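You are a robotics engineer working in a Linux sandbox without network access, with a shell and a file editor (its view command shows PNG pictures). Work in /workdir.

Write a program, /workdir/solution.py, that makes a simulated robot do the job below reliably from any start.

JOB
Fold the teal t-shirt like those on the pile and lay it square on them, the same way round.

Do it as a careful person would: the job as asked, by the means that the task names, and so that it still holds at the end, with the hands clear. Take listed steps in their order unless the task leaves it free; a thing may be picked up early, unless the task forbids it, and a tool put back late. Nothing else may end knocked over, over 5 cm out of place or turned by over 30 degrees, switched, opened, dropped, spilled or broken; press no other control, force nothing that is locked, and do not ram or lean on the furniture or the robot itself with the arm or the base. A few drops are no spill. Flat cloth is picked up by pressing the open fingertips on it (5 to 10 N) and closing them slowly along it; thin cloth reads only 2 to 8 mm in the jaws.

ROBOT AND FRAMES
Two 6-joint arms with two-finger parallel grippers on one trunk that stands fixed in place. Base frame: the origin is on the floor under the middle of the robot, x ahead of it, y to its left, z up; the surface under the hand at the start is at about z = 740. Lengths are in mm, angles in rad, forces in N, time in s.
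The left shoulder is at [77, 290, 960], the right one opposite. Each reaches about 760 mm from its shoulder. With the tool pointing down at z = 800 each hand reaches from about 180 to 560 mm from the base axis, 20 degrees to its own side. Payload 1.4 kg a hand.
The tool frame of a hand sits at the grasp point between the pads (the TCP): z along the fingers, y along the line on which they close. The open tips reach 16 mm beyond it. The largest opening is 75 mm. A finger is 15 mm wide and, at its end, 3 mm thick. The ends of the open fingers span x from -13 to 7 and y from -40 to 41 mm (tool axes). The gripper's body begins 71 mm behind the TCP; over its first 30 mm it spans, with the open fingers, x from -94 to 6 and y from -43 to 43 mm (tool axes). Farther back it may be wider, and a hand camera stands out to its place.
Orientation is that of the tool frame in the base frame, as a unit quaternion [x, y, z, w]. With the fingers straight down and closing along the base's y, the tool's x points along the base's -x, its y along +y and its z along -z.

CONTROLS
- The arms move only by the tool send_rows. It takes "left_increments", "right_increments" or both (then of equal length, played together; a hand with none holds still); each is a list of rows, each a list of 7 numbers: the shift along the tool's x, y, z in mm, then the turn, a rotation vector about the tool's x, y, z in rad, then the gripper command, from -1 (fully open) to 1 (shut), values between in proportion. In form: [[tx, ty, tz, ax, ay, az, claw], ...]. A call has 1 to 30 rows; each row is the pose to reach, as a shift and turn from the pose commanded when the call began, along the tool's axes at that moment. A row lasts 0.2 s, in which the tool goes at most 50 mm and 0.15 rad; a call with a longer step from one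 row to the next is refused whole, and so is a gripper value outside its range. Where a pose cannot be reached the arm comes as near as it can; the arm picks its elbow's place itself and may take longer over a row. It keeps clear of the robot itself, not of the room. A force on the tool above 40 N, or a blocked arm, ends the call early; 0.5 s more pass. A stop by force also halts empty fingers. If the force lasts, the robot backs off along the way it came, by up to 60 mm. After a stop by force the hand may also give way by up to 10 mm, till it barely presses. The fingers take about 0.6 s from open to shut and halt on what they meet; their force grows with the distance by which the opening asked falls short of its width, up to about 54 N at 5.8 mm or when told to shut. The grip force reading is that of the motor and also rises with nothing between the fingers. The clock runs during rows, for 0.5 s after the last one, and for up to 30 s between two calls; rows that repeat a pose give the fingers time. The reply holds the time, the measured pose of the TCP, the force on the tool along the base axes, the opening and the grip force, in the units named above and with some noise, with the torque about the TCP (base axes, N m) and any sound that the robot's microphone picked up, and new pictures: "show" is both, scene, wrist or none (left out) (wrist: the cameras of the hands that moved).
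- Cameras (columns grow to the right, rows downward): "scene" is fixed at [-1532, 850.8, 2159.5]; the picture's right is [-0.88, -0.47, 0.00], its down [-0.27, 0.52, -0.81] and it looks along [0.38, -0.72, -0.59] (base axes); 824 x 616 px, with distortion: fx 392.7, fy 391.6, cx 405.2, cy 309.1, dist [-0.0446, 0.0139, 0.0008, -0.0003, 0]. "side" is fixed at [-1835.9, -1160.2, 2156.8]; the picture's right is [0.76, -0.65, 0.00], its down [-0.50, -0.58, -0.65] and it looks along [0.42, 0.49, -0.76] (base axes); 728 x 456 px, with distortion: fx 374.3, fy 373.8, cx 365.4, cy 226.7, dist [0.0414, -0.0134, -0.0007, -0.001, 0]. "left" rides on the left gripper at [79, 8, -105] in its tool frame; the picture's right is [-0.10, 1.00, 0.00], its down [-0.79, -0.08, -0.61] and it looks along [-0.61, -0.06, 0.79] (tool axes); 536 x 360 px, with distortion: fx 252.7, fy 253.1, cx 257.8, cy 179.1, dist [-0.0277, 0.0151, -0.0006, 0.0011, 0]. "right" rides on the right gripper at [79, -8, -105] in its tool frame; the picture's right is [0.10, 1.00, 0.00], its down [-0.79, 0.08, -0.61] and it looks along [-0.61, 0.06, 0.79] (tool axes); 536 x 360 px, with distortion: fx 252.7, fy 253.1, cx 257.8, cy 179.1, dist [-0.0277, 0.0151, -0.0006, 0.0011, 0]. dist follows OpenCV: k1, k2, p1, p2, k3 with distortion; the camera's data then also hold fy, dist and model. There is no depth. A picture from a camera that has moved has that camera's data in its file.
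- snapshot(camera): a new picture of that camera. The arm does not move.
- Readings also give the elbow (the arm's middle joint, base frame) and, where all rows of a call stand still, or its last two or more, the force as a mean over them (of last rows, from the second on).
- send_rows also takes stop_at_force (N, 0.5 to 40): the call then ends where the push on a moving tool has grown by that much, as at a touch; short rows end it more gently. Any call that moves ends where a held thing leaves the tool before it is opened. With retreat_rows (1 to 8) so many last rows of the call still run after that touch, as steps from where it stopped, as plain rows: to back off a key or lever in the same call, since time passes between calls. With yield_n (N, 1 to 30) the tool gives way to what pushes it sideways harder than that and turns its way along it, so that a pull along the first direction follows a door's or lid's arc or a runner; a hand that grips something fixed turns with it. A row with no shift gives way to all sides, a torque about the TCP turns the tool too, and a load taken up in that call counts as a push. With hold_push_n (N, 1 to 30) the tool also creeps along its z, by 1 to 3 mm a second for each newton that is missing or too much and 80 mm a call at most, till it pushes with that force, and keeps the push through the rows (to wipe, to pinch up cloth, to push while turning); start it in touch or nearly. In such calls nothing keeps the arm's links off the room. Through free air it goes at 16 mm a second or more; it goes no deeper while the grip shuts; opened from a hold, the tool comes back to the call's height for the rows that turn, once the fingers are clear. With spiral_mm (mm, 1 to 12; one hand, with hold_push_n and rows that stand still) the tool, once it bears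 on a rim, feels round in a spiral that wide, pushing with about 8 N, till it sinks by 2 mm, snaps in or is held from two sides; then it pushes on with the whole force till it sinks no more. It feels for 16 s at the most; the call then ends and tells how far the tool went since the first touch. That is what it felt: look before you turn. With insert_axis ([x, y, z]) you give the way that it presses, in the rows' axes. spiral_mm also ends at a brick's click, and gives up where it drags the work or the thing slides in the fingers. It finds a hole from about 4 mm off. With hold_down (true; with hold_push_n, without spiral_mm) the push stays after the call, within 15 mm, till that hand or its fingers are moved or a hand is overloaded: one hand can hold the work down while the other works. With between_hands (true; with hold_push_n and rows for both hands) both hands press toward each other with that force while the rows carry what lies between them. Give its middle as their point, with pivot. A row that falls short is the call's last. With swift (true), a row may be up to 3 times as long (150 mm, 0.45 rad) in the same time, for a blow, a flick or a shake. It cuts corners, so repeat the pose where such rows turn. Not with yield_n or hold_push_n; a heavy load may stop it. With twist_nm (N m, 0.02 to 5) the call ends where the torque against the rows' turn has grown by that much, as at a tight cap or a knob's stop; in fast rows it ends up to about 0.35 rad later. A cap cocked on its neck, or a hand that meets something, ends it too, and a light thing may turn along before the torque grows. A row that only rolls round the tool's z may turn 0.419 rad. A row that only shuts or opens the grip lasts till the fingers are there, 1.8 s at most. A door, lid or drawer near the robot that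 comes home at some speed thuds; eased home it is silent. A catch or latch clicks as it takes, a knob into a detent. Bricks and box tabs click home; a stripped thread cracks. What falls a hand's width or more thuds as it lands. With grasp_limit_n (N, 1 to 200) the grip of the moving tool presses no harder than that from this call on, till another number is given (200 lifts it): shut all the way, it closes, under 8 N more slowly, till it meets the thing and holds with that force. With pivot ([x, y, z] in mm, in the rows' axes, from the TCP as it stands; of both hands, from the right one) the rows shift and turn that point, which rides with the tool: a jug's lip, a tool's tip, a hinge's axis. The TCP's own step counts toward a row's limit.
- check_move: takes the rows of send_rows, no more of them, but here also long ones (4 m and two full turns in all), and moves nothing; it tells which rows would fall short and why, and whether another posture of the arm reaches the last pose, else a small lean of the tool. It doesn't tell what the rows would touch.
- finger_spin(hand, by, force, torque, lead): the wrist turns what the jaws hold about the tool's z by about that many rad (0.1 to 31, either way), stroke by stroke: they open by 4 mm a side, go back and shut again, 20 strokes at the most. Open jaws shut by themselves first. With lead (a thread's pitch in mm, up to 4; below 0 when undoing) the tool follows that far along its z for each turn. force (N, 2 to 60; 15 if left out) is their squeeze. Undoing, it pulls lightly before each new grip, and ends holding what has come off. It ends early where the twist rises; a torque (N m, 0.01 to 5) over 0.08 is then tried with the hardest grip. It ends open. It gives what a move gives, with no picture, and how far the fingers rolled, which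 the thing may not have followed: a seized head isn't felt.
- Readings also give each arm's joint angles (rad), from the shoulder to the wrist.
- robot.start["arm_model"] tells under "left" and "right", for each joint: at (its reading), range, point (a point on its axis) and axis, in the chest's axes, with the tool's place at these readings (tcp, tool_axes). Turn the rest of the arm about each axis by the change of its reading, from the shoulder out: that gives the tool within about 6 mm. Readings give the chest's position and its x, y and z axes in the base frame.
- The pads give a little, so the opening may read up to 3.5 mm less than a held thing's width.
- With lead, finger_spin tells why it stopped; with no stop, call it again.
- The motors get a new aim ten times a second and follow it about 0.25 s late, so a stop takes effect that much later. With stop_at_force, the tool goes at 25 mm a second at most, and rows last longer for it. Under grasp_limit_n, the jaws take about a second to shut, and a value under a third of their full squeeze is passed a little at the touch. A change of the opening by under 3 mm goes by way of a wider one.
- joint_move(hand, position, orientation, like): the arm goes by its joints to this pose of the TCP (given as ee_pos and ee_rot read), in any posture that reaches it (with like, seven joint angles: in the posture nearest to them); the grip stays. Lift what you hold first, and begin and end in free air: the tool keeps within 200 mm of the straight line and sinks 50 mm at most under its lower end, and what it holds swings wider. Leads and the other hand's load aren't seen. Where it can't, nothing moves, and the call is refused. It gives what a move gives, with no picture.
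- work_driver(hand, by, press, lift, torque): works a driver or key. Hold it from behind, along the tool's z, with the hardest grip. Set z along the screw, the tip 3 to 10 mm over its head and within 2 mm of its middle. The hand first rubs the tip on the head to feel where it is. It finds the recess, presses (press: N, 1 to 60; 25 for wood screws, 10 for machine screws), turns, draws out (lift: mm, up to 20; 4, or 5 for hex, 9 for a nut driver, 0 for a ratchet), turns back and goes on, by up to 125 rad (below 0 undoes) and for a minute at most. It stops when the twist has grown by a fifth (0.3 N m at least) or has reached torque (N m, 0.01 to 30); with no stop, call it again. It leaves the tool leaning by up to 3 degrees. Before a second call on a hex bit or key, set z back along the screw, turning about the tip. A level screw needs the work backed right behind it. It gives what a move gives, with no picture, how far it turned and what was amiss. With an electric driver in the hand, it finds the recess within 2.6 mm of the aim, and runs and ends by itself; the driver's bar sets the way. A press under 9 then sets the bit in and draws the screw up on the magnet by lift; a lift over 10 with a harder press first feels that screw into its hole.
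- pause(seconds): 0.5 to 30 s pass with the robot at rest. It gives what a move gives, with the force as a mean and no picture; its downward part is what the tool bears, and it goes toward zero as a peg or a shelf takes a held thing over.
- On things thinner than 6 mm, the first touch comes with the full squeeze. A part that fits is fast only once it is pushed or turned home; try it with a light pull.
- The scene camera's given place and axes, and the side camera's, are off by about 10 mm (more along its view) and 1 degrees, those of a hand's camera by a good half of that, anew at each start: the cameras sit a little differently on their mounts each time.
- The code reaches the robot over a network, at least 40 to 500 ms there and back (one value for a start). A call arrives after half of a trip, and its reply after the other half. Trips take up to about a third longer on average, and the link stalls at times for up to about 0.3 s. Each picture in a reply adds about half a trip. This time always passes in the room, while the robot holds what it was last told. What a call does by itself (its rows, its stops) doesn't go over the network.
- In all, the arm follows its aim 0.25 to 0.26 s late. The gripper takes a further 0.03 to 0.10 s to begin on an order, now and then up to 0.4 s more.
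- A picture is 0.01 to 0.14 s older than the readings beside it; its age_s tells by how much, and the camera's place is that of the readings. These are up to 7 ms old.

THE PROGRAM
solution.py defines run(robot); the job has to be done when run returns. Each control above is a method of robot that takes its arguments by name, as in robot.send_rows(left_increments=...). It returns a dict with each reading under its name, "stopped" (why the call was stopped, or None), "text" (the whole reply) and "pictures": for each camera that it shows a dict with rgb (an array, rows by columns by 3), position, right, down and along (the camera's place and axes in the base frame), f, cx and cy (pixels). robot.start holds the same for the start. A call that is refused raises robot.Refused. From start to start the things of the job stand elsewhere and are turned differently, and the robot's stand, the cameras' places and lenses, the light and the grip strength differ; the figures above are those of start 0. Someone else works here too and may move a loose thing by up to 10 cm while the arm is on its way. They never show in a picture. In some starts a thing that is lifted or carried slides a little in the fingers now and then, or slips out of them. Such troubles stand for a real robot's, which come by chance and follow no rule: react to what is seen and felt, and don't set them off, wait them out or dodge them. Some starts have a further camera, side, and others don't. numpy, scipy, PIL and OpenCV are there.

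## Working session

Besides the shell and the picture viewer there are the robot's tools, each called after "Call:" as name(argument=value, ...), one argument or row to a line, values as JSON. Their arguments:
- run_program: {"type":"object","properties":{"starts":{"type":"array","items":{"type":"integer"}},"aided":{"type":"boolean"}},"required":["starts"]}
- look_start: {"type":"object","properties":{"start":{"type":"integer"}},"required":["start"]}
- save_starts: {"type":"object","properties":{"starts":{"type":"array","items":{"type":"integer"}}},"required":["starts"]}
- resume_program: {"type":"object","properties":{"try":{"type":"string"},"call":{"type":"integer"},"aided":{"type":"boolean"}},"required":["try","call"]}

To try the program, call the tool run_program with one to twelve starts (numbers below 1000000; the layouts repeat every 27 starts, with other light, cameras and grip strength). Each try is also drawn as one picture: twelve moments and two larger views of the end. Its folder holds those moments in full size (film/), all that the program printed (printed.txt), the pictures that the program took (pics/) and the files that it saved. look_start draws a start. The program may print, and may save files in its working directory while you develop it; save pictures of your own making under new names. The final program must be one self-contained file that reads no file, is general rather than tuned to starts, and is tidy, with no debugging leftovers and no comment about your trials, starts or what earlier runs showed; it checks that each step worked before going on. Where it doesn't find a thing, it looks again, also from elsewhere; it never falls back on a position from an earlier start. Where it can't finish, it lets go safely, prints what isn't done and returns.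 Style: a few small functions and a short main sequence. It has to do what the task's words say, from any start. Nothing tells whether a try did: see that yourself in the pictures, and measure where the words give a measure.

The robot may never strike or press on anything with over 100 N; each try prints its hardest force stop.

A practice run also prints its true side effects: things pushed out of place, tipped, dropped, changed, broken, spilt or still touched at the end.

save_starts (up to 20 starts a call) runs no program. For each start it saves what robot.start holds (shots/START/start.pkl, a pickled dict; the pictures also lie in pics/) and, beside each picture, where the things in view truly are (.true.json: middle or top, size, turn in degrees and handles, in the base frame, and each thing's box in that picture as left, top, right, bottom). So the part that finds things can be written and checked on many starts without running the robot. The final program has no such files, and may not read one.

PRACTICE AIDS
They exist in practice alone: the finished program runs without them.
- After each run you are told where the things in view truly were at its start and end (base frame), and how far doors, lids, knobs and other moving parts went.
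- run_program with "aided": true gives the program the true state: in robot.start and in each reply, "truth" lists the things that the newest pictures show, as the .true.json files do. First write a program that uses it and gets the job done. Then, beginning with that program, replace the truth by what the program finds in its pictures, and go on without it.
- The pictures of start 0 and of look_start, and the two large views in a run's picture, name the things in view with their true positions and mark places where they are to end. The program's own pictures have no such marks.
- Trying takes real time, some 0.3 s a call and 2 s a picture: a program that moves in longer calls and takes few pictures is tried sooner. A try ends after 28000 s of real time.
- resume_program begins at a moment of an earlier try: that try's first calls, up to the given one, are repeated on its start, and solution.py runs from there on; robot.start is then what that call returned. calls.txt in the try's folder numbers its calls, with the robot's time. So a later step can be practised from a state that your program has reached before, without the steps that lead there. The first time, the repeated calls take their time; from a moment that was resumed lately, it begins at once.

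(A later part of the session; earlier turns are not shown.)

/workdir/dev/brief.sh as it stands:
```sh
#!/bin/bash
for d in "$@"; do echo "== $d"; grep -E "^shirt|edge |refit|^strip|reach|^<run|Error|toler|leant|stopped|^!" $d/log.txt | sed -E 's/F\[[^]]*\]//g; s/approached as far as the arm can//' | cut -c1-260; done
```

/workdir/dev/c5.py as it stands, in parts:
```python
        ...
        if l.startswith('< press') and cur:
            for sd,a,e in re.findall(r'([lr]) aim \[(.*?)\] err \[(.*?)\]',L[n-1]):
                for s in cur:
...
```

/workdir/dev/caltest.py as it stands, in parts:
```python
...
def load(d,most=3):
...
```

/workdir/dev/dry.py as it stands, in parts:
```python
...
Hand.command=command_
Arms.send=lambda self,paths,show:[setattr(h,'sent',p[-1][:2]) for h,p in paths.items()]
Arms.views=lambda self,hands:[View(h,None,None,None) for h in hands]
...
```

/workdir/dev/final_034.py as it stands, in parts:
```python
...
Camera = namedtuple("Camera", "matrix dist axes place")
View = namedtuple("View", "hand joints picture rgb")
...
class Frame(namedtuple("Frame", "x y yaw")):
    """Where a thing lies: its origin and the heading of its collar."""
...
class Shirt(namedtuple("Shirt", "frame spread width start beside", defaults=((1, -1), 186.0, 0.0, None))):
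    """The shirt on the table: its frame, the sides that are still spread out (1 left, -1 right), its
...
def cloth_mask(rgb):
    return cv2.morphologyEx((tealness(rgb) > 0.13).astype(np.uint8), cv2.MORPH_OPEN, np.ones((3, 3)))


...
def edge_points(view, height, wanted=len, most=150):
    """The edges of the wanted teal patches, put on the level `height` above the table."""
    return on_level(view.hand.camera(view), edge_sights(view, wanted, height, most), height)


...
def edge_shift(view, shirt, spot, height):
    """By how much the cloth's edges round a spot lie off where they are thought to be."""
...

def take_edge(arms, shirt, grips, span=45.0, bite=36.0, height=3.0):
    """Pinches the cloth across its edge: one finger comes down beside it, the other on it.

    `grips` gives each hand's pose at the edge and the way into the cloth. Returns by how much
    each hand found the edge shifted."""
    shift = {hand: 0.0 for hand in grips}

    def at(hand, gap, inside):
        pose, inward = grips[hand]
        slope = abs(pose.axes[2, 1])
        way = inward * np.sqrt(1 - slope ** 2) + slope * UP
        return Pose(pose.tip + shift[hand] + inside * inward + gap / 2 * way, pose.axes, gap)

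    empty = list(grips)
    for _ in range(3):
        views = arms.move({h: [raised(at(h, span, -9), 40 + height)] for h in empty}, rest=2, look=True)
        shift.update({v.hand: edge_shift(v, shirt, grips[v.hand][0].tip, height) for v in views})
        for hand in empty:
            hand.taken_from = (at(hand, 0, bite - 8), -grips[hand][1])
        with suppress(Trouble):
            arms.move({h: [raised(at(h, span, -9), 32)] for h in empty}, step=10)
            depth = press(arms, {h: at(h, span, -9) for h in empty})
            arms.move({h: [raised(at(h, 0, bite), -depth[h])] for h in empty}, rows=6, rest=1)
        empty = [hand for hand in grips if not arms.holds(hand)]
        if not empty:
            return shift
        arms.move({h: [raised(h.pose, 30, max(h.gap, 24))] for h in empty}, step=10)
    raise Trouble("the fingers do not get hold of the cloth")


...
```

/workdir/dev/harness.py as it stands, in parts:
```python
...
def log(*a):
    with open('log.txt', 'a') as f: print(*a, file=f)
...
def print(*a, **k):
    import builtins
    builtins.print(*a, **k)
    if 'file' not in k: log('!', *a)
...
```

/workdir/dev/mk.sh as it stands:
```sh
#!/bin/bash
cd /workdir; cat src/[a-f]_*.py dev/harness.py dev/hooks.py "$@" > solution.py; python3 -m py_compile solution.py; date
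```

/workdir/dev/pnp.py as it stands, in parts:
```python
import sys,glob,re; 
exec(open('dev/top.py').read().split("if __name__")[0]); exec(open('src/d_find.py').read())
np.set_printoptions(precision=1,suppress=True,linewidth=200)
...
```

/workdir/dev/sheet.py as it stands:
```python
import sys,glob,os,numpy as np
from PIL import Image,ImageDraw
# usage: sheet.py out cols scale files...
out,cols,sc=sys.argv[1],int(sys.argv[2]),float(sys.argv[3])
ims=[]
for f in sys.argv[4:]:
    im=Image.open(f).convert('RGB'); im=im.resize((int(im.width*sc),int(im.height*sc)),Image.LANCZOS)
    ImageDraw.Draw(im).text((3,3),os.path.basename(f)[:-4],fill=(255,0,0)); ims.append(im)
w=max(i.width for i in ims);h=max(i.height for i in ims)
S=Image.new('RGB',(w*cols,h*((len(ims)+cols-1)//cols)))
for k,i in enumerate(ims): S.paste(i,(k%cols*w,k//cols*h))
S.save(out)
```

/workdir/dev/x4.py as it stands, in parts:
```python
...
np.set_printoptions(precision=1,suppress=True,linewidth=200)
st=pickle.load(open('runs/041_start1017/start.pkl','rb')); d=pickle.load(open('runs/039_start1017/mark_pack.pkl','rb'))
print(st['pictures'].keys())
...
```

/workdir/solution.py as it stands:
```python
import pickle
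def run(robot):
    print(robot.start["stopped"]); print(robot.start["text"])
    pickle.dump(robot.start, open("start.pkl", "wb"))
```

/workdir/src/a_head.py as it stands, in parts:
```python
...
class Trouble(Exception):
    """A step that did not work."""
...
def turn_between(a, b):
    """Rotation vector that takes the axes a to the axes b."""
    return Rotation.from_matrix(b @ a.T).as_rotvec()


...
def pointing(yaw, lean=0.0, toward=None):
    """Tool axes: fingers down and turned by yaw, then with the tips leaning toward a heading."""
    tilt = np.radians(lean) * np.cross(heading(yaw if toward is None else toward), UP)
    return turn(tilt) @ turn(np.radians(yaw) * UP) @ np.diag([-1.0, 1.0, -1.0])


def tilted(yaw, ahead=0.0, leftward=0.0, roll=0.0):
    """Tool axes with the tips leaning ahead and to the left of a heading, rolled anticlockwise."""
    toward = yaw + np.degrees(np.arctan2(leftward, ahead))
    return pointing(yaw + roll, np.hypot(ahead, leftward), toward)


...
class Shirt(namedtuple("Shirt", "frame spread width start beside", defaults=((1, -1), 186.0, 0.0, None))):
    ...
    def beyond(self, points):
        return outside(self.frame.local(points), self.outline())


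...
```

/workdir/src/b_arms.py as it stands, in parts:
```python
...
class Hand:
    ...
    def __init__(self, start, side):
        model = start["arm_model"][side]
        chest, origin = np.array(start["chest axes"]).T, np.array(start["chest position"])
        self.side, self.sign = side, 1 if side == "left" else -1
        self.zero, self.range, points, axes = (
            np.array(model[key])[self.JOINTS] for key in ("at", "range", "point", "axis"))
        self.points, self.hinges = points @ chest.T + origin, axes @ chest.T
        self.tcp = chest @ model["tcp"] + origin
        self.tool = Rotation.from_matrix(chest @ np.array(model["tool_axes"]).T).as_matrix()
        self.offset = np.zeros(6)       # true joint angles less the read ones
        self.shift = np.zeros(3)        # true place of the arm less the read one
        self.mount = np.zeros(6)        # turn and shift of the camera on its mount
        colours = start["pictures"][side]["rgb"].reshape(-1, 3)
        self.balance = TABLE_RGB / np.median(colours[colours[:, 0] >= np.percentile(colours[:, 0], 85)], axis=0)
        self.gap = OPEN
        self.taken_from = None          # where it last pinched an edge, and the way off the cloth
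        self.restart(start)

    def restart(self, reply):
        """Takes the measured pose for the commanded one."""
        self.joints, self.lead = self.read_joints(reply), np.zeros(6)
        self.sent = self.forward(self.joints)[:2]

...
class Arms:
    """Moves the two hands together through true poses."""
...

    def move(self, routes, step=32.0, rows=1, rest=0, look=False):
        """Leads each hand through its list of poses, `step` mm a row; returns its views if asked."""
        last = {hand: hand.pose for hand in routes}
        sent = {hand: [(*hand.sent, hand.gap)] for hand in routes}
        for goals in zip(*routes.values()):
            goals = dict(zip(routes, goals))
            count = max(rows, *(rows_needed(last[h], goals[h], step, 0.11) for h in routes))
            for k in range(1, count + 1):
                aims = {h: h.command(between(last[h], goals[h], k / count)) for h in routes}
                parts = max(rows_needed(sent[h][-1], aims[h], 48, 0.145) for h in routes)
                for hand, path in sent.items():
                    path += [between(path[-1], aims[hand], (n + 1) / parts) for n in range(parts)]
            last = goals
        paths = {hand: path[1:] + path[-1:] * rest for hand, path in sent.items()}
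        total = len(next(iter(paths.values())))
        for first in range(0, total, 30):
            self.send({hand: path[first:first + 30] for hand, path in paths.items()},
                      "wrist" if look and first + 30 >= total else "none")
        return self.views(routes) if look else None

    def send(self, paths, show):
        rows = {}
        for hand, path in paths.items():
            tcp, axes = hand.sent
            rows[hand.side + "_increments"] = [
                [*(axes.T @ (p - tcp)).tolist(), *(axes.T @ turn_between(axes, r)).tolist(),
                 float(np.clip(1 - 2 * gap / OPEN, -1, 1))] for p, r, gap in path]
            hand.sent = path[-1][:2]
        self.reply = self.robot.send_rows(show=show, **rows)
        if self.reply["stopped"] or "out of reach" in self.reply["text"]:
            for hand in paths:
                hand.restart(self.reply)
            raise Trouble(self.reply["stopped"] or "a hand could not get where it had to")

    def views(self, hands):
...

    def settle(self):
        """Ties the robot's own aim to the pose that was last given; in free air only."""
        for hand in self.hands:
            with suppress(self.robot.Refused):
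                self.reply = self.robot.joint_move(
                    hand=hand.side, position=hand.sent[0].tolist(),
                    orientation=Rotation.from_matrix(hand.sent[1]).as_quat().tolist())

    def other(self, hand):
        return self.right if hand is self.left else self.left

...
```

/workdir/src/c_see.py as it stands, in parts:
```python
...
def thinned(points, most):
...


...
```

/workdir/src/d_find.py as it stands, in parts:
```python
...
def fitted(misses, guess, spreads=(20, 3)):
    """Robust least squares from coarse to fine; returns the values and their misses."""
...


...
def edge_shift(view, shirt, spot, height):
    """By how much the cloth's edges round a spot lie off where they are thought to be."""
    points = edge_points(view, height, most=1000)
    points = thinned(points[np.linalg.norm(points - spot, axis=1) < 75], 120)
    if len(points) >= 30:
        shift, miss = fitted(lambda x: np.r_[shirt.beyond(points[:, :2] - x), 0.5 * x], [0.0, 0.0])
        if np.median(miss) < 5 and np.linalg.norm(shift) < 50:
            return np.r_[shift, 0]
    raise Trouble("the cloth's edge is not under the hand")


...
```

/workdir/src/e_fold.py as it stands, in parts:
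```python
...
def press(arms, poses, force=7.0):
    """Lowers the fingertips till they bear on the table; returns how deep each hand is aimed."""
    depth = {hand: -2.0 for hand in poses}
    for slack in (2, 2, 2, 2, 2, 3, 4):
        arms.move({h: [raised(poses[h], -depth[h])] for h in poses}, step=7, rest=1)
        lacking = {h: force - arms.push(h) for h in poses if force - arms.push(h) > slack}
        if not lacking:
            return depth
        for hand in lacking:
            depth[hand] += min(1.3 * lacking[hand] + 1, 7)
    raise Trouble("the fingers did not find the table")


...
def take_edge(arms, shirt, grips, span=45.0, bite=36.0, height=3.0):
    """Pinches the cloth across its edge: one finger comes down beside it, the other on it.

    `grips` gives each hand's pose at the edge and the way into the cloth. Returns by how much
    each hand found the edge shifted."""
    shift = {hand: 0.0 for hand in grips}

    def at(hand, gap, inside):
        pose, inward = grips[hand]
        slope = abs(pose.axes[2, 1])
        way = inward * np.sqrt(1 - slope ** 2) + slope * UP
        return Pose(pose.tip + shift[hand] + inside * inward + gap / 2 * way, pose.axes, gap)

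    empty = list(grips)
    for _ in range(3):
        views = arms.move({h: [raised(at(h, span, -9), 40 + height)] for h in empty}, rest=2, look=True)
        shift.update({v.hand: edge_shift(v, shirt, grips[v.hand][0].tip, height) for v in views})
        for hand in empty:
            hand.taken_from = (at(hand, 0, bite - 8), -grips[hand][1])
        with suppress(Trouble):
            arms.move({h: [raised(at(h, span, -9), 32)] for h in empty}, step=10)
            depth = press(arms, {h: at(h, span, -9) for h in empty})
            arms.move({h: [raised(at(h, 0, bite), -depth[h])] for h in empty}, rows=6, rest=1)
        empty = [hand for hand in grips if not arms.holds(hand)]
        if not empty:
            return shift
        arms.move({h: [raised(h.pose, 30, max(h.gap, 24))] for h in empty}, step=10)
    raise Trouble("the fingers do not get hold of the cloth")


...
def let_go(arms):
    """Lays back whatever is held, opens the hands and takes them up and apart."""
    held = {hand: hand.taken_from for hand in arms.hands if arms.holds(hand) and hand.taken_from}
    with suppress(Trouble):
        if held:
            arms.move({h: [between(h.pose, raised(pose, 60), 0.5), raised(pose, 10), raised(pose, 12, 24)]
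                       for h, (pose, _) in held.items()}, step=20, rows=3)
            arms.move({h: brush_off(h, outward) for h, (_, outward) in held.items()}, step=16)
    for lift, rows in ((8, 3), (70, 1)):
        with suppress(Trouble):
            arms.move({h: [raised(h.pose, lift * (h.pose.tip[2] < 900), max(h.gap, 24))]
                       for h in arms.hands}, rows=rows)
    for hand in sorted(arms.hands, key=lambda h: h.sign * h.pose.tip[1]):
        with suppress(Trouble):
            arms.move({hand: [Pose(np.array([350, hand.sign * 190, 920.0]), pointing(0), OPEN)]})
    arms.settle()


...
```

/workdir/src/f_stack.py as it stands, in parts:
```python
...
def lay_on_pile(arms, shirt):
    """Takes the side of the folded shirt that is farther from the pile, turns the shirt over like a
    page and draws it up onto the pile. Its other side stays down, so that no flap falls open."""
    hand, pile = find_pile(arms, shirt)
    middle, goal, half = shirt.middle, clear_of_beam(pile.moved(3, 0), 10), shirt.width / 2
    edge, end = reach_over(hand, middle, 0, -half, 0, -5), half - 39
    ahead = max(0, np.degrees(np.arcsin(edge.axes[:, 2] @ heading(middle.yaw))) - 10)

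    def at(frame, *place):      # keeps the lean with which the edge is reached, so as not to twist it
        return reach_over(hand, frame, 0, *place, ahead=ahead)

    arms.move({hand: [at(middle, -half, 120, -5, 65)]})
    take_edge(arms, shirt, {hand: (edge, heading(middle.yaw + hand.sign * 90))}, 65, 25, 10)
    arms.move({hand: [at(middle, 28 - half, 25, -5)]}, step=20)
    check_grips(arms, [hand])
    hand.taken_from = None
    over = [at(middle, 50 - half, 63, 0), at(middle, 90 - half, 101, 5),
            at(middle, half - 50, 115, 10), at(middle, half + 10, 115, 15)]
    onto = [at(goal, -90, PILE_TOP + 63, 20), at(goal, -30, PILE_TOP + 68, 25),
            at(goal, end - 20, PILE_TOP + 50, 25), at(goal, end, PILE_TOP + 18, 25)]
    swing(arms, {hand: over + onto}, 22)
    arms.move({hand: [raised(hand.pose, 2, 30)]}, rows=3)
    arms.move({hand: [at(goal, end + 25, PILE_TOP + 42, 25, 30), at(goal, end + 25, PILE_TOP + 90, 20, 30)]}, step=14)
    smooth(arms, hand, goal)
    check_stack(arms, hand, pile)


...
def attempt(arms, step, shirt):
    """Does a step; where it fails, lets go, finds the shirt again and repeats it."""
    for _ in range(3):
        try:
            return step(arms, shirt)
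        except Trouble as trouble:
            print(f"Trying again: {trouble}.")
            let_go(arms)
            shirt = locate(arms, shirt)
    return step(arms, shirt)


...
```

View /workdir/dev/s.png

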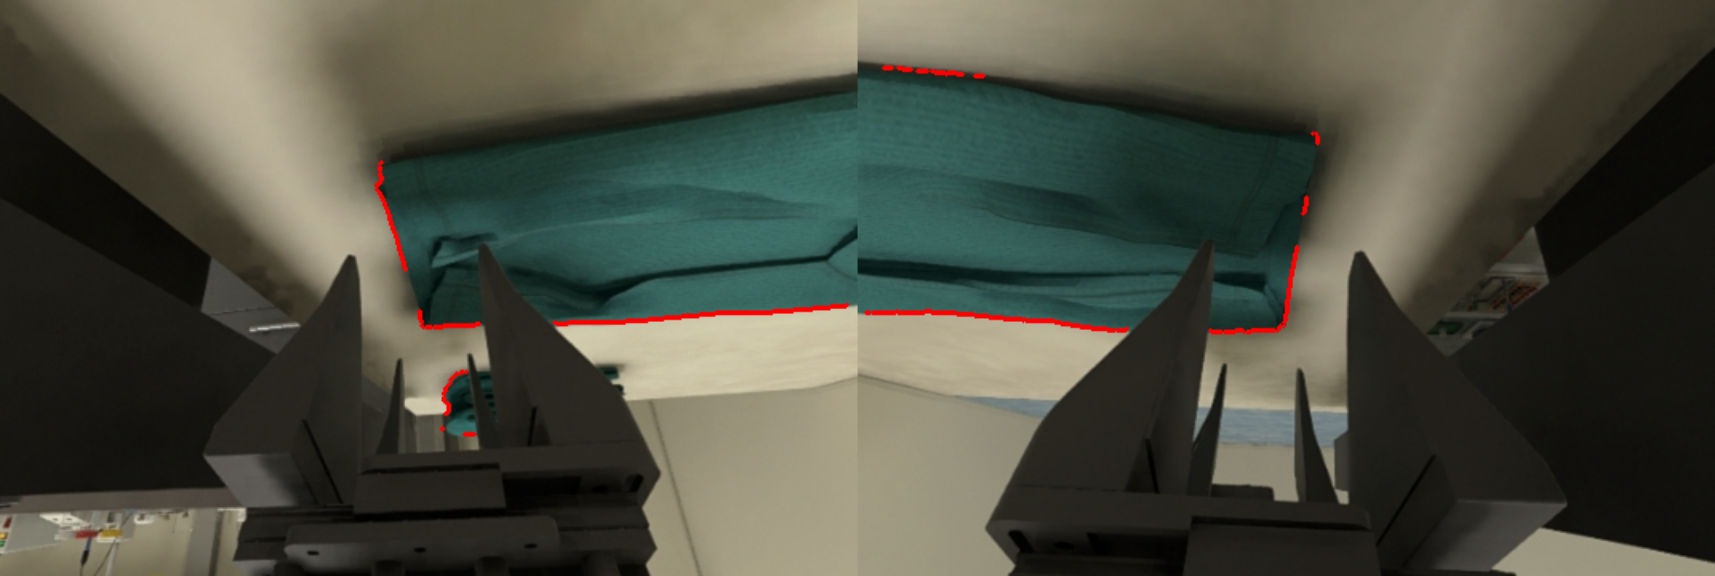

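```bash
cd /workdir && cp dev/final_034.py solution.py && cat > dev/x5.py <<'E'
import pickle,glob,re,sys
exec(''.join(open(f).read() for f in sorted(glob.glob('/workdir/dev/src_034/[a-f]_*.py'))))
np.set_printoptions(precision=1,suppress=True,linewidth=200)
class FH:
    def camera(s,v): return v.picture
old_edges=cloth_edges
def new_edges(rgb):
    red, steps, patches = rgb[..., 0], np.arange(-5, 5.1, 0.5), []
    for contour in cv2.findContours(cloth_mask(rgb), cv2.RETR_EXTERNAL, cv2.CHAIN_APPROX_NONE)[0]:
        if len(contour) < 60: continue
        line = gaussian_filter1d(contour[:, 0].astype(float), 2, axis=0, mode="wrap")
        normal = (np.roll(line, -1, 0) - np.roll(line, 1, 0))[:, ::-1] * [-1, 1]
        normal /= np.linalg.norm(normal, axis=1, keepdims=True) + 1e-9
        probes = line[:, None] + normal[:, None] * steps[:, None]
        level = map_coordinates(red, [probes[..., 1], probes[..., 0]], order=1, mode="nearest")
        inner, outer = level[:, :3].mean(1), level[:, -4:].mean(1)
        dark = np.clip((outer[:, None] - level) / np.maximum(outer - inner, 1)[:, None], 0, 1)
        top=line[:, 1] < 0.37 * len(red)
        lit = (outer > 1.7 * inner) & (outer > np.where(top, 45, 90))
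        clear = ((lit|top) & (line > 6).all(1) & (line < [red.shape[1] - 7, red.shape[0] - 7]).all(1))
        if clear.sum() > 12:
            patches.append((line + normal * (lit*(0.5 * dark.sum(1) - 5.25))[:, None])[clear])
    return patches
num=lambda s:np.array(s.split(),float)
rows=[]
for r in sorted(glob.glob('runs/03[239]_start*')):
    try: hands={h['side']:h for h in pickle.load(open(r+'/mark_pack.pkl','rb'))['hands']}
    except Exception: continue
    F=sorted(glob.glob(r+'/v*_take_edge_?.pkl')); L=open(r+'/log.txt').read().split('\n'); k=0; aims=[]
    for l in L:
        m=re.match(r"< (?:locate|survey) \['\[(.*?)\]', \[(.*?)\], ([\d.]+), (-?[\d.]+)",l)
        if m: s=Shirt(Frame(*num(m[1])),eval('['+m[2]+']'),float(m[3]),float(m[4]))
        if 'take_edge' in l and 'aim' in l: aims=dict(re.findall(r'([lr]) aim \[(.*?)\]',l))
        if 'fit edge_shift' in l and k<len(F):
            cam,rgb,side=pickle.load(open(F[k],'rb')); v=View(FH(),None,Camera(*cam),(rgb*hands[side].get('balance',1)).astype(np.float32))
            spot=num(aims[side[0]]); spot[2]=740; res=[]
            for cloth_edges in (old_edges,new_edges):
                H=10 if s.halved else 3 if s.spread else 6
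                p=edge_points(v,H,most=1000); n=(np.linalg.norm(p-spot,axis=1)<75).sum()
                try: sh=edge_shift(v,s,spot,H)[:2]
                except Trouble: sh=np.full(2,np.nan)
                res+=[n,*sh]
            rows.append([k,*res]); 
            if not np.hypot(res[1]-res[4],res[2]-res[5])<6 or res[0]<45: print(F[k],np.array(res))
            k+=1
rows=np.array(rows)
for k in range(7):
    a=rows[rows[:,0]==k]; print(k,len(a),'old n',np.percentile(a[:,1],[0,10,50]),'new n',np.percentile(a[:,4],[0,10,50]),'diff mean',np.nanmean(a[:,5:7]-a[:,2:4],0),'sd',np.nanstd(a[:,5:7]-a[:,2:4],0))
E
python3 dev/x5.py
```

```text
runs/032_start10/v20_take_edge_r.pkl [ 49.   -5.   -0.  194.   -4.1  27.4]
runs/032_start10/v23_take_edge_l.pkl [ 65.    2.2   0.  215.    2.6  -6.1]
runs/032_start10/v24_take_edge_r.pkl [ 49.   -2.3  16.2 188.   -2.3  33.5]
runs/032_start11/v17_take_edge_l.pkl [ 62.    0.4   0.  219.    1.   -9. ]
runs/032_start11/v18_take_edge_r.pkl [ 49.   -4.2  -0.  205.   -2.6  17.9]
runs/032_start11/v22_take_edge_r.pkl [ 39.   -1.4   0.  191.   -0.4  17.8]
runs/032_start14/v18_take_edge_r.pkl [ 78.   -0.7   7.6 209.    0.2  13.6]
runs/032_start17/v15_take_edge_l.pkl [ 76.    2.1  -0.  219.    2.   -8.8]
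runs/032_start19/v15_take_edge_l.pkl [ 70.   -6.5  -0.1 217.   -6.3 -13.4]
runs/032_start19/v16_take_edge_r.pkl [ 52.   -3.8  -0.1 196.   -4.   20. ]
runs/032_start2/v17_take_edge_l.pkl [ 81.    0.8  -0.  236.    0.6 -11.8]
runs/032_start4/v17_take_edge_l.pkl [ 83.    2.5  -0.  218.    2.  -12. ]
runs/032_start4/v18_take_edge_r.pkl [ 92.   -3.6   2.6 227.   -2.7  13. ]
runs/032_start5/v17_take_edge_l.pkl [ 71.    2.8  -0.1 205.    2.5 -11.5]
runs/032_start5/v18_take_edge_r.pkl [ 65.   -9.5   0.1 229.   -7.8  16.2]
runs/032_start6/v17_take_edge_l.pkl [ 94.    3.4  -0.1 263.    3.1 -13.2]
runs/032_start6/v18_take_edge_r.pkl [ 53.    2.2  -0.1 199.    2.7  14.5]
runs/032_start8/v17_take_edge_l.pkl [ 88.    0.4  -0.  234.    0.2  -8.6]
runs/032_start8/v18_take_edge_r.pkl [ 58.   -2.1   0.  212.   -1.5   6.7]
runs/032_start9/v15_take_edge_l.pkl [ 88.    2.    0.  219.    1.5 -19.1]
runs/032_start9/v16_take_edge_r.pkl [100.   -5.7  14.3 207.   -6.1  22.6]
runs/033_start28/v16_take_edge_r.pkl [ 70.   -4.2  -0.  227.   -4.1  19.6]
runs/033_start31/v17_take_edge_l.pkl [ 70.    1.7  -0.1 221.    1.2 -13.8]
runs/033_start31/v18_take_edge_r.pkl [ 57.    1.3  -0.1 200.    1.7   7.3]
runs/033_start32/v17_take_edge_l.pkl [ 80.    2.2  -0.  219.    2.1  -6.6]
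runs/033_start32/v18_take_edge_r.pkl [ 89.   -4.9   3.1 225.   -4.5  12.4]
runs/033_start40/v19_take_edge_l.pkl [ 83.    0.4   0.  226.    0.4 -12.1]
runs/033_start40/v20_take_edge_r.pkl [ 70.   -8.9   9.4 229.   -8.1  19.1]
runs/033_start43/v16_take_edge_r.pkl [ 74.   -2.2  -0.  242.   -2.1  19.4]
runs/033_start46/v18_take_edge_r.pkl [ 71.   -3.2   0.  191.   -3.   24.1]
runs/033_start48/v17_take_edge_l.pkl [ 56.   -2.6  -0.1 207.   -1.8 -16. ]
runs/033_start50/v18_take_edge_r.pkl [113.   -6.8  17.4 228.   -7.6  29. ]
runs/033_start51/v15_take_edge_l.pkl [ 86.    0.   -0.  227.   -0.2 -10.8]
runs/033_start53/v16_take_edge_r.pkl [ 72.   -2.3   6.9 214.   -2.2  17. ]
runs/039_start1004/v17_take_edge_l.pkl [ 80.    3.9  -0.  218.    3.5 -11.4]
runs/039_start1004/v18_take_edge_r.pkl [ 65.   -6.8   0.  230.   -6.3  14.5]
runs/039_start1006/v15_take_edge_l.pkl [ 70.    3.    0.  202.    2.3 -20.8]
runs/039_start1006/v16_take_edge_r.pkl [ 66.   -8.6  -0.  235.   -7.9  17.6]
runs/039_start1012/v18_take_edge_r.pkl [ 60.   -7.8  -0.  225.   -7.7  23.2]
runs/039_start1015/v15_take_edge_l.pkl [ 81.   -4.8  -0.1 222.   -4.6  -8.6]
runs/039_start1015/v16_take_edge_r.pkl [ 62.   -6.4  -0.1 218.   -5.6  22.9]
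runs/039_start1017/v17_take_edge_l.pkl [ 59.   -3.9   0.2 206.   -4.9 -18.5]
runs/039_start1017/v18_take_edge_r.pkl [ 71.   -2.4   0.1 241.   -1.9   7.8]
runs/039_start1020/v17_take_edge_l.pkl [ 60.   -3.9  -0.  215.   -3.2 -22. ]
runs/039_start1024/v17_take_edge_l.pkl [ 66.   -0.3   0.  212.   -0.2 -12.8]
runs/039_start1025/v15_take_edge_l.pkl [ 67.    1.6  -0.  193.    1.  -10.4]
runs/039_start32/v18_take_edge_r.pkl [ 59.  -12.   -0.1 220.  -10.7  21.1]
runs/039_start57/v18_take_edge_r.pkl [ 65.   -7.4  -0.1 214.   -7.8  23.7]
0 34 old n [208.  225.2 239.5] new n [208.  225.2 239.5] diff mean [0. 0.] sd [0. 0.]
1 34 old n [177. 180. 196.] new n [177. 180. 196.] diff mean [0. 0.] sd [0. 0.]
2 34 old n [134.  174.3 205. ] new n [134.  174.3 205. ] diff mean [0. 0.] sd [0. 0.]
3 34 old n [165.  173.8 195. ] new n [165.  173.8 195. ] diff mean [0. 0.] sd [0. 0.]
4 34 old n [56.  63.2 81. ] new n [193.  206.3 220. ] diff mean [-0.1 -8.7] sd [0.4 6.4]
5 34 old n [49. 53. 70.] new n [186.  192.3 213.5] diff mean [ 0.4 11.9] sd [0.6 7.7]
6 33 old n [ 65.  124.8 155. ] new n [122. 129. 157.] diff mean [ 0.  -0.2] sd [0.2 1. ]
```

```bash
cd /workdir && cat > dev/p1.py <<'E'
import re
def main(robot):
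    arms=Arms(robot)
    arms.move({arms.left:[Pose(np.array([430,400,920.]),pointing(0),45)], arms.right:[Pose(np.array([310,40,830.]),tilted(0,-10,-3),45)]},rest=2)
    h=arms.right
    def lowest(x,y,axes,gap=45):
        tcp,ax=h.sent; zs=np.arange(800,680,-5)
        rows=[[*(ax.T@(np.array([x,y,z])-TIP*axes[:,2]-tcp)).tolist(),*(ax.T@turn_between(ax,axes)).tolist(),1-2*gap/OPEN] for z in zs]
        t=robot.check_move(right_increments=rows)['text']; m=re.search(r'rows? (\d+)',t)
        if m and not seen: seen.append(t); log(t)
        return zs[int(m[1])-1] if m else 0
    seen=[]
    for y in (105,130):
      for yaw in (0,-10,10):
        for back in (-4,-9,-14,-19,-24):
            log('y',y,'yaw',yaw,'back',back,*[f'{x}:{lowest(x,y,tilted(yaw,back,-3))}' for x in (205,215,225,235,245,260,275,290)])
E
dev/mk.sh dev/p1.py; sed -e 's/for cloth_edges in (old_edges,new_edges):/for R in (75,140):/' -e 's/try: sh=edge_shift(v,s,spot,H)\[:2\]/try: q=thinned(p[np.linalg.norm(p-spot,axis=1)<R],120); n=len(q); sh=fitted(lambda x: np.r_[s.beyond(q[:, :2] - x), 0.5 * x], [0.0, 0.0])[0]/' dev/x5.py > dev/x6.py; python3 dev/x6.py
```

```text
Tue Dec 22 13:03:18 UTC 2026
runs/032_start10/v20_take_edge_r.pkl [49.  -5.  -0.  88.  -2.9 13.8]
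runs/032_start11/v22_take_edge_r.pkl [39.  -1.4  0.  57.   0.3  0. ]
runs/032_start17/v29_take_edge_r.pkl [120.    1.2  -4.  120.   -8.2  -7.4]
runs/032_start19/v16_take_edge_r.pkl [ 52.   -3.8  -0.1 120.   -3.4   7.9]
runs/032_start4/v17_take_edge_l.pkl [ 83.    2.5  -0.  111.    0.5 -11.6]
runs/032_start8/v17_take_edge_l.pkl [ 88.    0.4  -0.  120.   -0.6  -7.9]
runs/033_start30/v33_take_edge_r.pkl [120.   -0.1  -0.8 120.   14.   -1.7]
runs/033_start32/v31_take_edge_r.pkl [120.   -0.4  -0.8 120.   -7.9   2.9]
runs/033_start40/v33_take_edge_r.pkl [120.   -1.1  -2.4 120.   -6.5   0.7]
runs/033_start46/v18_take_edge_r.pkl [ 71.   -3.2   0.  111.   -1.8  11.2]
runs/039_start1002/v31_take_edge_r.pkl [120.   -0.5  -4.  120.   23.9  -8.2]
runs/039_start1004/v31_take_edge_r.pkl [120.   -1.1  -3.  120.   -8.7   1. ]
runs/039_start1015/v29_take_edge_r.pkl [120.   -0.5  -6.  120.   13.6  -8.1]
runs/039_start1017/v31_take_edge_r.pkl [120.   -0.3  -1.4 120.   -6.8   0.2]
runs/039_start32/v18_take_edge_r.pkl [ 59.  -12.   -0.1 120.   -9.6   7.9]
runs/039_start32/v31_take_edge_r.pkl [120.   -1.3  -6.3 120.  -10.   -2.2]
runs/039_start57/v17_take_edge_l.pkl [101.    0.4  -7.7 120.   -0.6  -1. ]
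runs/039_start57/v18_take_edge_r.pkl [ 65.   -7.4  -0.1 119.   -6.1   9.6]
runs/039_start57/v31_take_edge_r.pkl [120.   -0.4  -3.2 120.   22.1  -6.8]
0 34 old n [120. 120. 120.] new n [120. 120. 120.] diff mean [-0.2  0.1] sd [0.4 0.4]
1 34 old n [120. 120. 120.] new n [120. 120. 120.] diff mean [ 1.2 -0.4] sd [0.4 0.4]
2 34 old n [120. 120. 120.] new n [120. 120. 120.] diff mean [0.2 1.4] sd [0.4 0.9]
3 34 old n [120. 120. 120.] new n [120. 120. 120.] diff mean [1.9 0.9] sd [1.1 0.8]
4 34 old n [56.  63.2 81. ] new n [ 56.   66.4 102.5] diff mean [-0.7 -0.6] sd [0.6 2.7]
5 34 old n [49. 53. 70.] new n [ 68.   76.9 110.5] diff mean [1.2 1.1] sd [0.9 4.1]
6 33 old n [ 65. 120. 120.] new n [ 74. 120. 120.] diff mean [0.  0.1] sd [7.9 2. ]
```

Call:
run_program(
  starts=[0],
  aided=true,
)

```text
start 0: the program ran to its end; ended at 23 s after 241 calls; force stops 0; side effects: none; picture: runs/042_start0/film.png
truly, at the start (base frame, mm): teal t-shirt middle [437.0, 44.0, 742.0]; folded teal t-shirt middle [410.0, -393.0, 792.0], turned -72.0 degrees; folded teal t-shirt middle [421.0, -392.0, 771.0], turned -71.0 degrees; folded teal t-shirt middle [413.0, -387.0, 750.0], turned -73.0 degrees
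truly, at the end (base frame, mm): teal t-shirt middle [437.0, 44.0, 742.0]; folded teal t-shirt middle [410.0, -393.0, 792.0], turned -72.0 degrees; folded teal t-shirt middle [413.0, -387.0, 750.0], turned -73.0 degrees; folded teal t-shirt middle [421.0, -392.0, 771.0], turned -71.0 degrees
```

```bash
cd /workdir && cp dev/final_034.py solution.py; cat $(ls -d runs/04*_start0 | tail -1)/log.txt | cut -c1-400
```

```text
       main l aim [430. 400. 920.] err [-3.  -0.5 -0.9] r aim [310.  40. 830.] err [ 1.7 -0.6 -0.1]
right hand would fall short: row 16, 17, 18, 19, 20, 21, 22, 23, 24 (row 16: the arm would meet the robot's body; short by 7.0 mm and 0.0 rad; no clear posture reaches the last pose from here; it does with the tool turned by [0.0, 0.524, -0.035] rad about the base axes)
y 105 yaw 0 back -4 205:725 215:725 225:725 235:725 245:725 260:0 275:0 290:0
y 105 yaw 0 back -9 205:720 215:720 225:720 235:715 245:0 260:0 275:0 290:0
y 105 yaw 0 back -14 205:715 215:715 225:700 235:0 245:0 260:0 275:0 290:800
y 105 yaw 0 back -19 205:710 215:0 225:0 235:0 245:0 260:800 275:800 290:800
y 105 yaw 0 back -24 205:0 215:0 225:0 235:0 245:800 260:800 275:800 290:800
y 105 yaw -10 back -4 205:725 215:725 225:725 235:725 245:720 260:0 275:0 290:0
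y 105 yaw -10 back -9 205:720 215:720 225:720 235:710 245:0 260:0 275:0 290:0
y 105 yaw -10 back -14 205:715 215:715 225:695 235:0 245:0 260:0 275:0 290:0
y 105 yaw -10 back -19 205:710 215:0 225:0 235:0 245:0 260:0 275:0 290:800
y 105 yaw -10 back -24 205:0 215:0 225:0 235:0 245:0 260:0 275:800 290:800
y 105 yaw 10 back -4 205:725 215:725 225:725 235:725 245:725 260:0 275:0 290:0
y 105 yaw 10 back -9 205:720 215:720 225:720 235:715 245:0 260:0 275:0 290:800
y 105 yaw 10 back -14 205:715 215:715 225:700 235:0 245:0 260:800 275:800 290:800
y 105 yaw 10 back -19 205:710 215:685 225:0 235:800 245:800 260:800 275:800 290:800
y 105 yaw 10 back -24 205:800 215:800 225:800 235:800 245:800 260:800 275:800 290:800
y 130 yaw 0 back -4 205:725 215:725 225:725 235:725 245:725 260:0 275:0 290:0
y 130 yaw 0 back -9 205:720 215:720 225:720 235:715 245:0 260:0 275:800 290:800
y 130 yaw 0 back -14 205:715 215:715 225:700 235:0 245:0 260:800 275:800 290:800
y 130 yaw 0 back -19 205:710 215:0 225:0 235:800 245:800 260:800 275:800 290:800
y 130 yaw 0 back -24 205:0 215:800 225:800 235:800 245:800 260:800 275:800 290:800
y 130 yaw -10 back -4 205:725 215:725 225:725 235:725 245:720 260:0 275:0 290:0
y 130 yaw -10 back -9 205:720 215:720 225:720 235:710 245:0 260:0 275:0 290:800
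y 130 yaw -10 back -14 205:715 215:715 225:695 235:0 245:0 260:0 275:800 290:800
y 130 yaw -10 back -19 205:710 215:0 225:0 235:0 245:0 260:0 275:800 290:800
y 130 yaw -10 back -24 205:0 215:0 225:0 235:0 245:0 260:800 275:800 290:800
y 130 yaw 10 back -4 205:725 215:725 225:725 235:725 245:725 260:0 275:0 290:800
y 130 yaw 10 back -9 205:720 215:720 225:720 235:715 245:0 260:800 275:800 290:800
y 130 yaw 10 back -14 205:715 215:715 225:800 235:800 245:800 260:800 275:800 290:800
y 130 yaw 10 back -19 205:800 215:800 225:800 235:800 245:800 260:800 275:800 290:800
y 130 yaw 10 back -24 205:800 215:800 225:800 235:800 245:800 260:800 275:800 290:800
```

```bash
cd /workdir && python3 - <<'E'
def sub(p,*pairs):
    s=open(p).read()
    for a,b in pairs:
        assert s.count(a)==1,(p,a,s.count(a))
        s=s.replace(a,b)
    open(p,'w').write(s)
sub('src/b_arms.py',
('''        self.taken_from = None          # where it last pinched an edge, and the way off the cloth
''','''        self.taken_from = None          # where it last pinched an edge, and the way off the cloth
        self.astray = False             # the robot's own aim may differ from the pose last given
'''),
('''    def move(self, routes, step=32.0, rows=1, rest=0, look=False):
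        """Leads each hand through its list of poses, `step` mm a row; returns its views if asked."""
''','''    def move(self, routes, step=32.0, rows=1, rest=0, look=False, pressing=False):
        """Leads each hand through its list of poses, `step` mm a row; returns its views if asked.

        A hand that is `pressing` is aimed below the table, and need not be able to get there."""
'''),
('''                      "wrist" if look and first + 30 >= total else "none")
''','''                      "wrist" if look and first + 30 >= total else "none", pressing)
'''),
('''    def send(self, paths, show):''','''    def send(self, paths, show, pressing):'''),
('''        if self.reply["stopped"] or "out of reach" in self.reply["text"]:
            for hand in paths:
                hand.restart(self.reply)
            raise Trouble(self.reply["stopped"] or "a hand could not get where it had to")
''','''        if self.reply["stopped"] or self.fell_short:
            for hand in paths:
                hand.astray = True
            if self.reply["stopped"] or not pressing:
                for hand in paths:
                    hand.restart(self.reply)
                raise Trouble(self.reply["stopped"] or "a hand could not get where it had to")

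    @property
    def fell_short(self):
        return "out of reach" in self.reply["text"]
'''),
('''    def settle(self):
        """Ties the robot's own aim to the pose that was last given; in free air only."""
        for hand in self.hands:
''','''    def settle(self, hands):
        """Ties the robot's own aim to the pose that was last given; in free air only."""
        for hand in [hand for hand in hands if hand.astray]:
'''),
('''.as_quat().tolist())

    def other''','''.as_quat().tolist())
                hand.astray = False

    def other'''))
sub('src/d_find.py',
('''    points = edge_points(view, height, most=1000)
    points = thinned(points[np.linalg.norm(points - spot, axis=1) < 75], 120)
    if len(points) >= 30:
        shift, miss = fitted(lambda x: np.r_[shirt.beyond(points[:, :2] - x), 0.5 * x], [0.0, 0.0])
        if np.median(miss) < 5 and np.linalg.norm(shift) < 50:
''','''    points = edge_points(view, height, most=1000)
    away = np.linalg.norm(points - spot, axis=1)
    radius = 75 if (away < 75).sum() >= 40 else 140     # shadow may hide the nearest edges
    points = thinned(points[away < radius], 120)
    if len(points) >= 15:
        shift, miss = fitted(lambda x: np.r_[shirt.beyond(points[:, :2] - x), 0.5 * x], [0.0, 0.0])
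        if np.median(miss) < 5 and np.linalg.norm(shift) < 50:
'''))
sub('src/e_fold.py',
('''for h in poses}, step=7, rest=1)
''','''for h in poses}, step=7, rest=1, pressing=True)
'''),
('''        if not lacking:
            return depth''','''        if not lacking or arms.fell_short:
            return depth'''),
('''for h in empty}, rows=6, rest=1)''','''for h in empty}, rows=6, rest=1, pressing=True)'''),
('''max(h.gap, 24))] for h in empty}, step=10)
''','''max(h.gap, 24))] for h in empty}, step=10)
        arms.settle(empty)
'''),
('''    arms.settle()
''','''    arms.settle(arms.hands)
'''))
sub('src/f_stack.py',
('half - 39','half - 36'),
('''and repeats it."""
''','''and repeats it."""
    arms.settle(arms.hands)
'''))
E
cat > dev/v2.py <<'E'
_press2=press
def press(arms,poses,force=7.0):
    hard=len(poses)==1 and next(iter(poses.values())).tip[0]<250
    return _press2(arms,poses,13.0 if hard else force)
E
sed -i 's/Arms.send=lambda self,paths,show:/Arms.fell_short=False; Arms.send=lambda self,paths,*a:/' dev/dry.py
K="[3,19,26]" python3 dev/dry.py 2>&1 | cut -c1-260; grep -n "settle" src/*.py; awk 'length>120' src/*.py; dev/mk.sh dev/u0.py dev/v1.py dev/v2.py
```

```text
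 l(299,-62)+3/6 r(611,-120)+14/28 r(271,102)+3/8 l(575,191)+11/16 l(256,70)-0/28 r(256,-54)-0/28 r(545,-29)+4/363 [256.  86.   6.] [ 467. -346.  -14.]  
 l(291,-83)+3/6 r(607,-71)+12/31 r(271,102)+3/8 l(575,191)+11/16 l(256,70)-0/28 r(256,-54)-0/28 r(365,3)+5/1119 [216.  52.  19.] [ 292. -314.  -13.]  
 l(253,66)+3/11 r(523,-99)+7/7 r(271,102)+3/8 l(575,191)+11/16 l(256,70)-0/28 r(256,-54)-0/28 r(385,1)+5/1126 [267. 222. -15.] [ 380. -325.   -1.]  
src/b_arms.py:181:    def settle(self, hands):
src/e_fold.py:50:        arms.settle(empty)
src/e_fold.py:92:    arms.settle(arms.hands)
src/f_stack.py:84:    arms.settle(arms.hands)
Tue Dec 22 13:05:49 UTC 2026
```

Call:
run_program(
  starts=[1006,46,50,44],
  aided=true,
)

```text
start 1006: the program ran to its end; ended at 220 s after 83 calls; force stops 0; side effects: none; picture: runs/043_start1006/film.png
truly, at the start (base frame, mm): teal t-shirt middle [455.0, 62.0, 742.0]; folded teal t-shirt middle [353.0, -419.0, 792.0], turned -72.0 degrees; folded teal t-shirt middle [364.0, -417.0, 771.0], turned -71.0 degrees; folded teal t-shirt middle [357.0, -412.0, 750.0], turned -74.0 degrees
truly, at the end (base frame, mm): teal t-shirt middle [355.0, -434.0, 814.0]; folded teal t-shirt middle [354.0, -422.0, 792.0], turned -72.0 degrees; folded teal t-shirt middle [364.0, -417.0, 771.0], turned -71.0 degrees; folded teal t-shirt middle [357.0, -412.0, 750.0], turned -74.0 degrees

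start 46: the program ran to its end; ended at 212 s after 87 calls; force stops 0; side effects: none; picture: runs/043_start46/film.png
truly, at the start (base frame, mm): teal t-shirt middle [438.0, 126.0, 742.0]; folded teal t-shirt middle [294.0, -314.0, 792.0], turned -103.0 degrees; folded teal t-shirt middle [303.0, -325.0, 771.0], turned -102.0 degrees; folded teal t-shirt middle [298.0, -316.0, 750.0], turned -104.0 degrees
truly, at the end (base frame, mm): teal t-shirt middle [299.0, -313.0, 814.0]; folded teal t-shirt middle [294.0, -314.0, 792.0], turned -103.0 degrees; folded teal t-shirt middle [303.0, -325.0, 771.0], turned -102.0 degrees; folded teal t-shirt middle [298.0, -316.0, 750.0], turned -104.0 degrees

start 50: the program ran to its end; ended at 215 s after 85 calls; force stops 0; side effects: none; picture: runs/043_start50/film.png
truly, at the start (base frame, mm): teal t-shirt middle [437.0, 130.0, 742.0]; folded teal t-shirt middle [281.0, -312.0, 792.0], turned -93.0 degrees; folded teal t-shirt middle [292.0, -317.0, 771.0], turned -92.0 degrees; folded teal t-shirt middle [286.0, -313.0, 750.0], turned -95.0 degrees
truly, at the end (base frame, mm): teal t-shirt middle [281.0, -313.0, 813.0]; folded teal t-shirt middle [281.0, -321.0, 792.0], turned -92.0 degrees; folded teal t-shirt middle [292.0, -317.0, 771.0], turned -92.0 degrees; folded teal t-shirt middle [286.0, -313.0, 750.0], turned -95.0 degrees

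start 44: the program ran to its end; ended at 219 s after 81 calls; force stops 0; side effects: none; picture: runs/043_start44/film.png
truly, at the start (base frame, mm): teal t-shirt middle [451.0, 56.0, 742.0]; folded teal t-shirt middle [381.0, -382.0, 792.0], turned -66.0 degrees; folded teal t-shirt middle [391.0, -384.0, 771.0], turned -65.0 degrees; folded teal t-shirt middle [384.0, -380.0, 750.0], turned -67.0 degrees
truly, at the end (base frame, mm): teal t-shirt middle [386.0, -390.0, 813.0]; folded teal t-shirt middle [383.0, -384.0, 792.0], turned -66.0 degrees; folded teal t-shirt middle [391.0, -384.0, 771.0], turned -65.0 degrees
```

```bash
cd /workdir && cp dev/final_034.py solution.py; for r in runs/043_*; do echo "== $r"; grep -n -A1 "out of reach\|joint_move\|^!\|<!" $r/log.txt | cut -c1-250; done; python3 dev/ends.py runs/043_* | cut -c1-200; rm -rf dev/L; mkdir dev/L; for r in runs/043_*; do cp $(ls $r/v*_check_stack_r.png | tail -1) dev/L/${r##*start}.png; done; python3 dev/sheet.py dev/s.png 4 0.88 dev/L/*.png
```

```text
== runs/043_start1006
88:[29] send_rows t=70.4 real 8 r:[234.3, 116.4, 760.6] F[1.0, -0.3, 5.0] w44.9 right hand out of reach, approached as far as the arm can: row 2 (row 2: the arm would meet the robot's body; short by 4.0 mm and 0.0 rad)
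89-       press r aim [236.6 104.2 736.2] err [-2.6 -0.1 11.8]
--
135:[45] joint_move t=107.3 real 1
136-> fold_in_half
== runs/043_start44
88:[29] send_rows t=72.5 real 9 r:[231.2, 116.7, 760.5] F[0.0, -1.4, 7.3] w44.3 right hand out of reach, approached as far as the arm can: row 2 (row 2: the arm would meet the robot's body; short by 4.0 mm and 0.0 rad)
89-       press r aim [232.2 107.5 722.2] err [-1.2  2.1 22.7]
--
133:[44] joint_move t=108.1 real 1
134-> fold_in_half
== runs/043_start46
93:[31] send_rows t=72.0 real 7 r:[222.6, 95.9, 759.7] F[0.7, -1.5, 6.0] w45.0 right hand out of reach, approached as far as the arm can: row 1 (row 1: the arm would meet the robot's body; short by 3.0 mm and 0.0 rad)
94-       press r aim [218.4  93.8 722.2] err [ 0.2  0.1 21.6]
--
143:[48] joint_move t=108.4 real 1
144-> fold_in_half
== runs/043_start50
95:[32] send_rows t=72.7 real 8 r:[223.9, 96.7, 761.8] F[1.4, -1.4, 7.5] w44.6 right hand out of reach, approached as far as the arm can: row 1 (row 1: the arm would meet the robot's body; short by 3.0 mm and 0.0 rad)
96-       press r aim [222.8  97.2 722.2] err [-0.5 -0.3 22.1]
--
143:[48] joint_move t=107.7 real 1
144-> fold_in_half
043_start1006 pileyaw 18.0 w 189.8 ctr [ -1. -10.] 816.0 corners (-77,-89,41) (75,-110,4) (94,94,8) (-92,79,15) yaw -1/-1 top 63.0
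043_start1006 pileyaw 18.0 w 189.8 ctr [ -3. -15.] 814.0 corners (-101,-101,13) (95,-102,16) (90,90,9) (-96,75,17) yaw 2/-0 top 35.0
043_start44 pileyaw 24.0 w 192.4 ctr [ 2. -8.] 814.0 corners (-91,-99,24) (101,-97,24) (100,98,5) (-84,86,1) yaw 2/-1 top 42.0
043_start44 pileyaw 24.0 w 192.4 ctr [ 1. -9.] 813.0 corners (-100,-101,24) (101,-100,18) (105,92,13) (-84,86,1) yaw 1/-3 top 34.0
043_start46 pileyaw -13.0 w 200.8 ctr [5. 5.] 816.0 corners (-83,-72,51) (62,-119,-1) (101,108,-5) (-73,107,-10) yaw -8/-7 top 61.0
043_start46 pileyaw -13.0 w 200.8 ctr [5. 2.] 814.0 corners (-94,-84,28) (94,-102,19) (100,107,-5) (-75,108,-6) yaw -3/-4 top 40.0
043_start50 pileyaw -3.0 w 190.2 ctr [1. 1.] 813.0 corners (-99,-92,26) (108,-84,17) (104,104,1) (-93,95,13) yaw 2/-0 top 39.0
043_start50 pileyaw -3.0 w 190.2 ctr [0. 0.] 813.0 corners (-101,-94,19) (111,-82,17) (104,104,2) (-94,95,14) yaw 3/0 top 34.0
```

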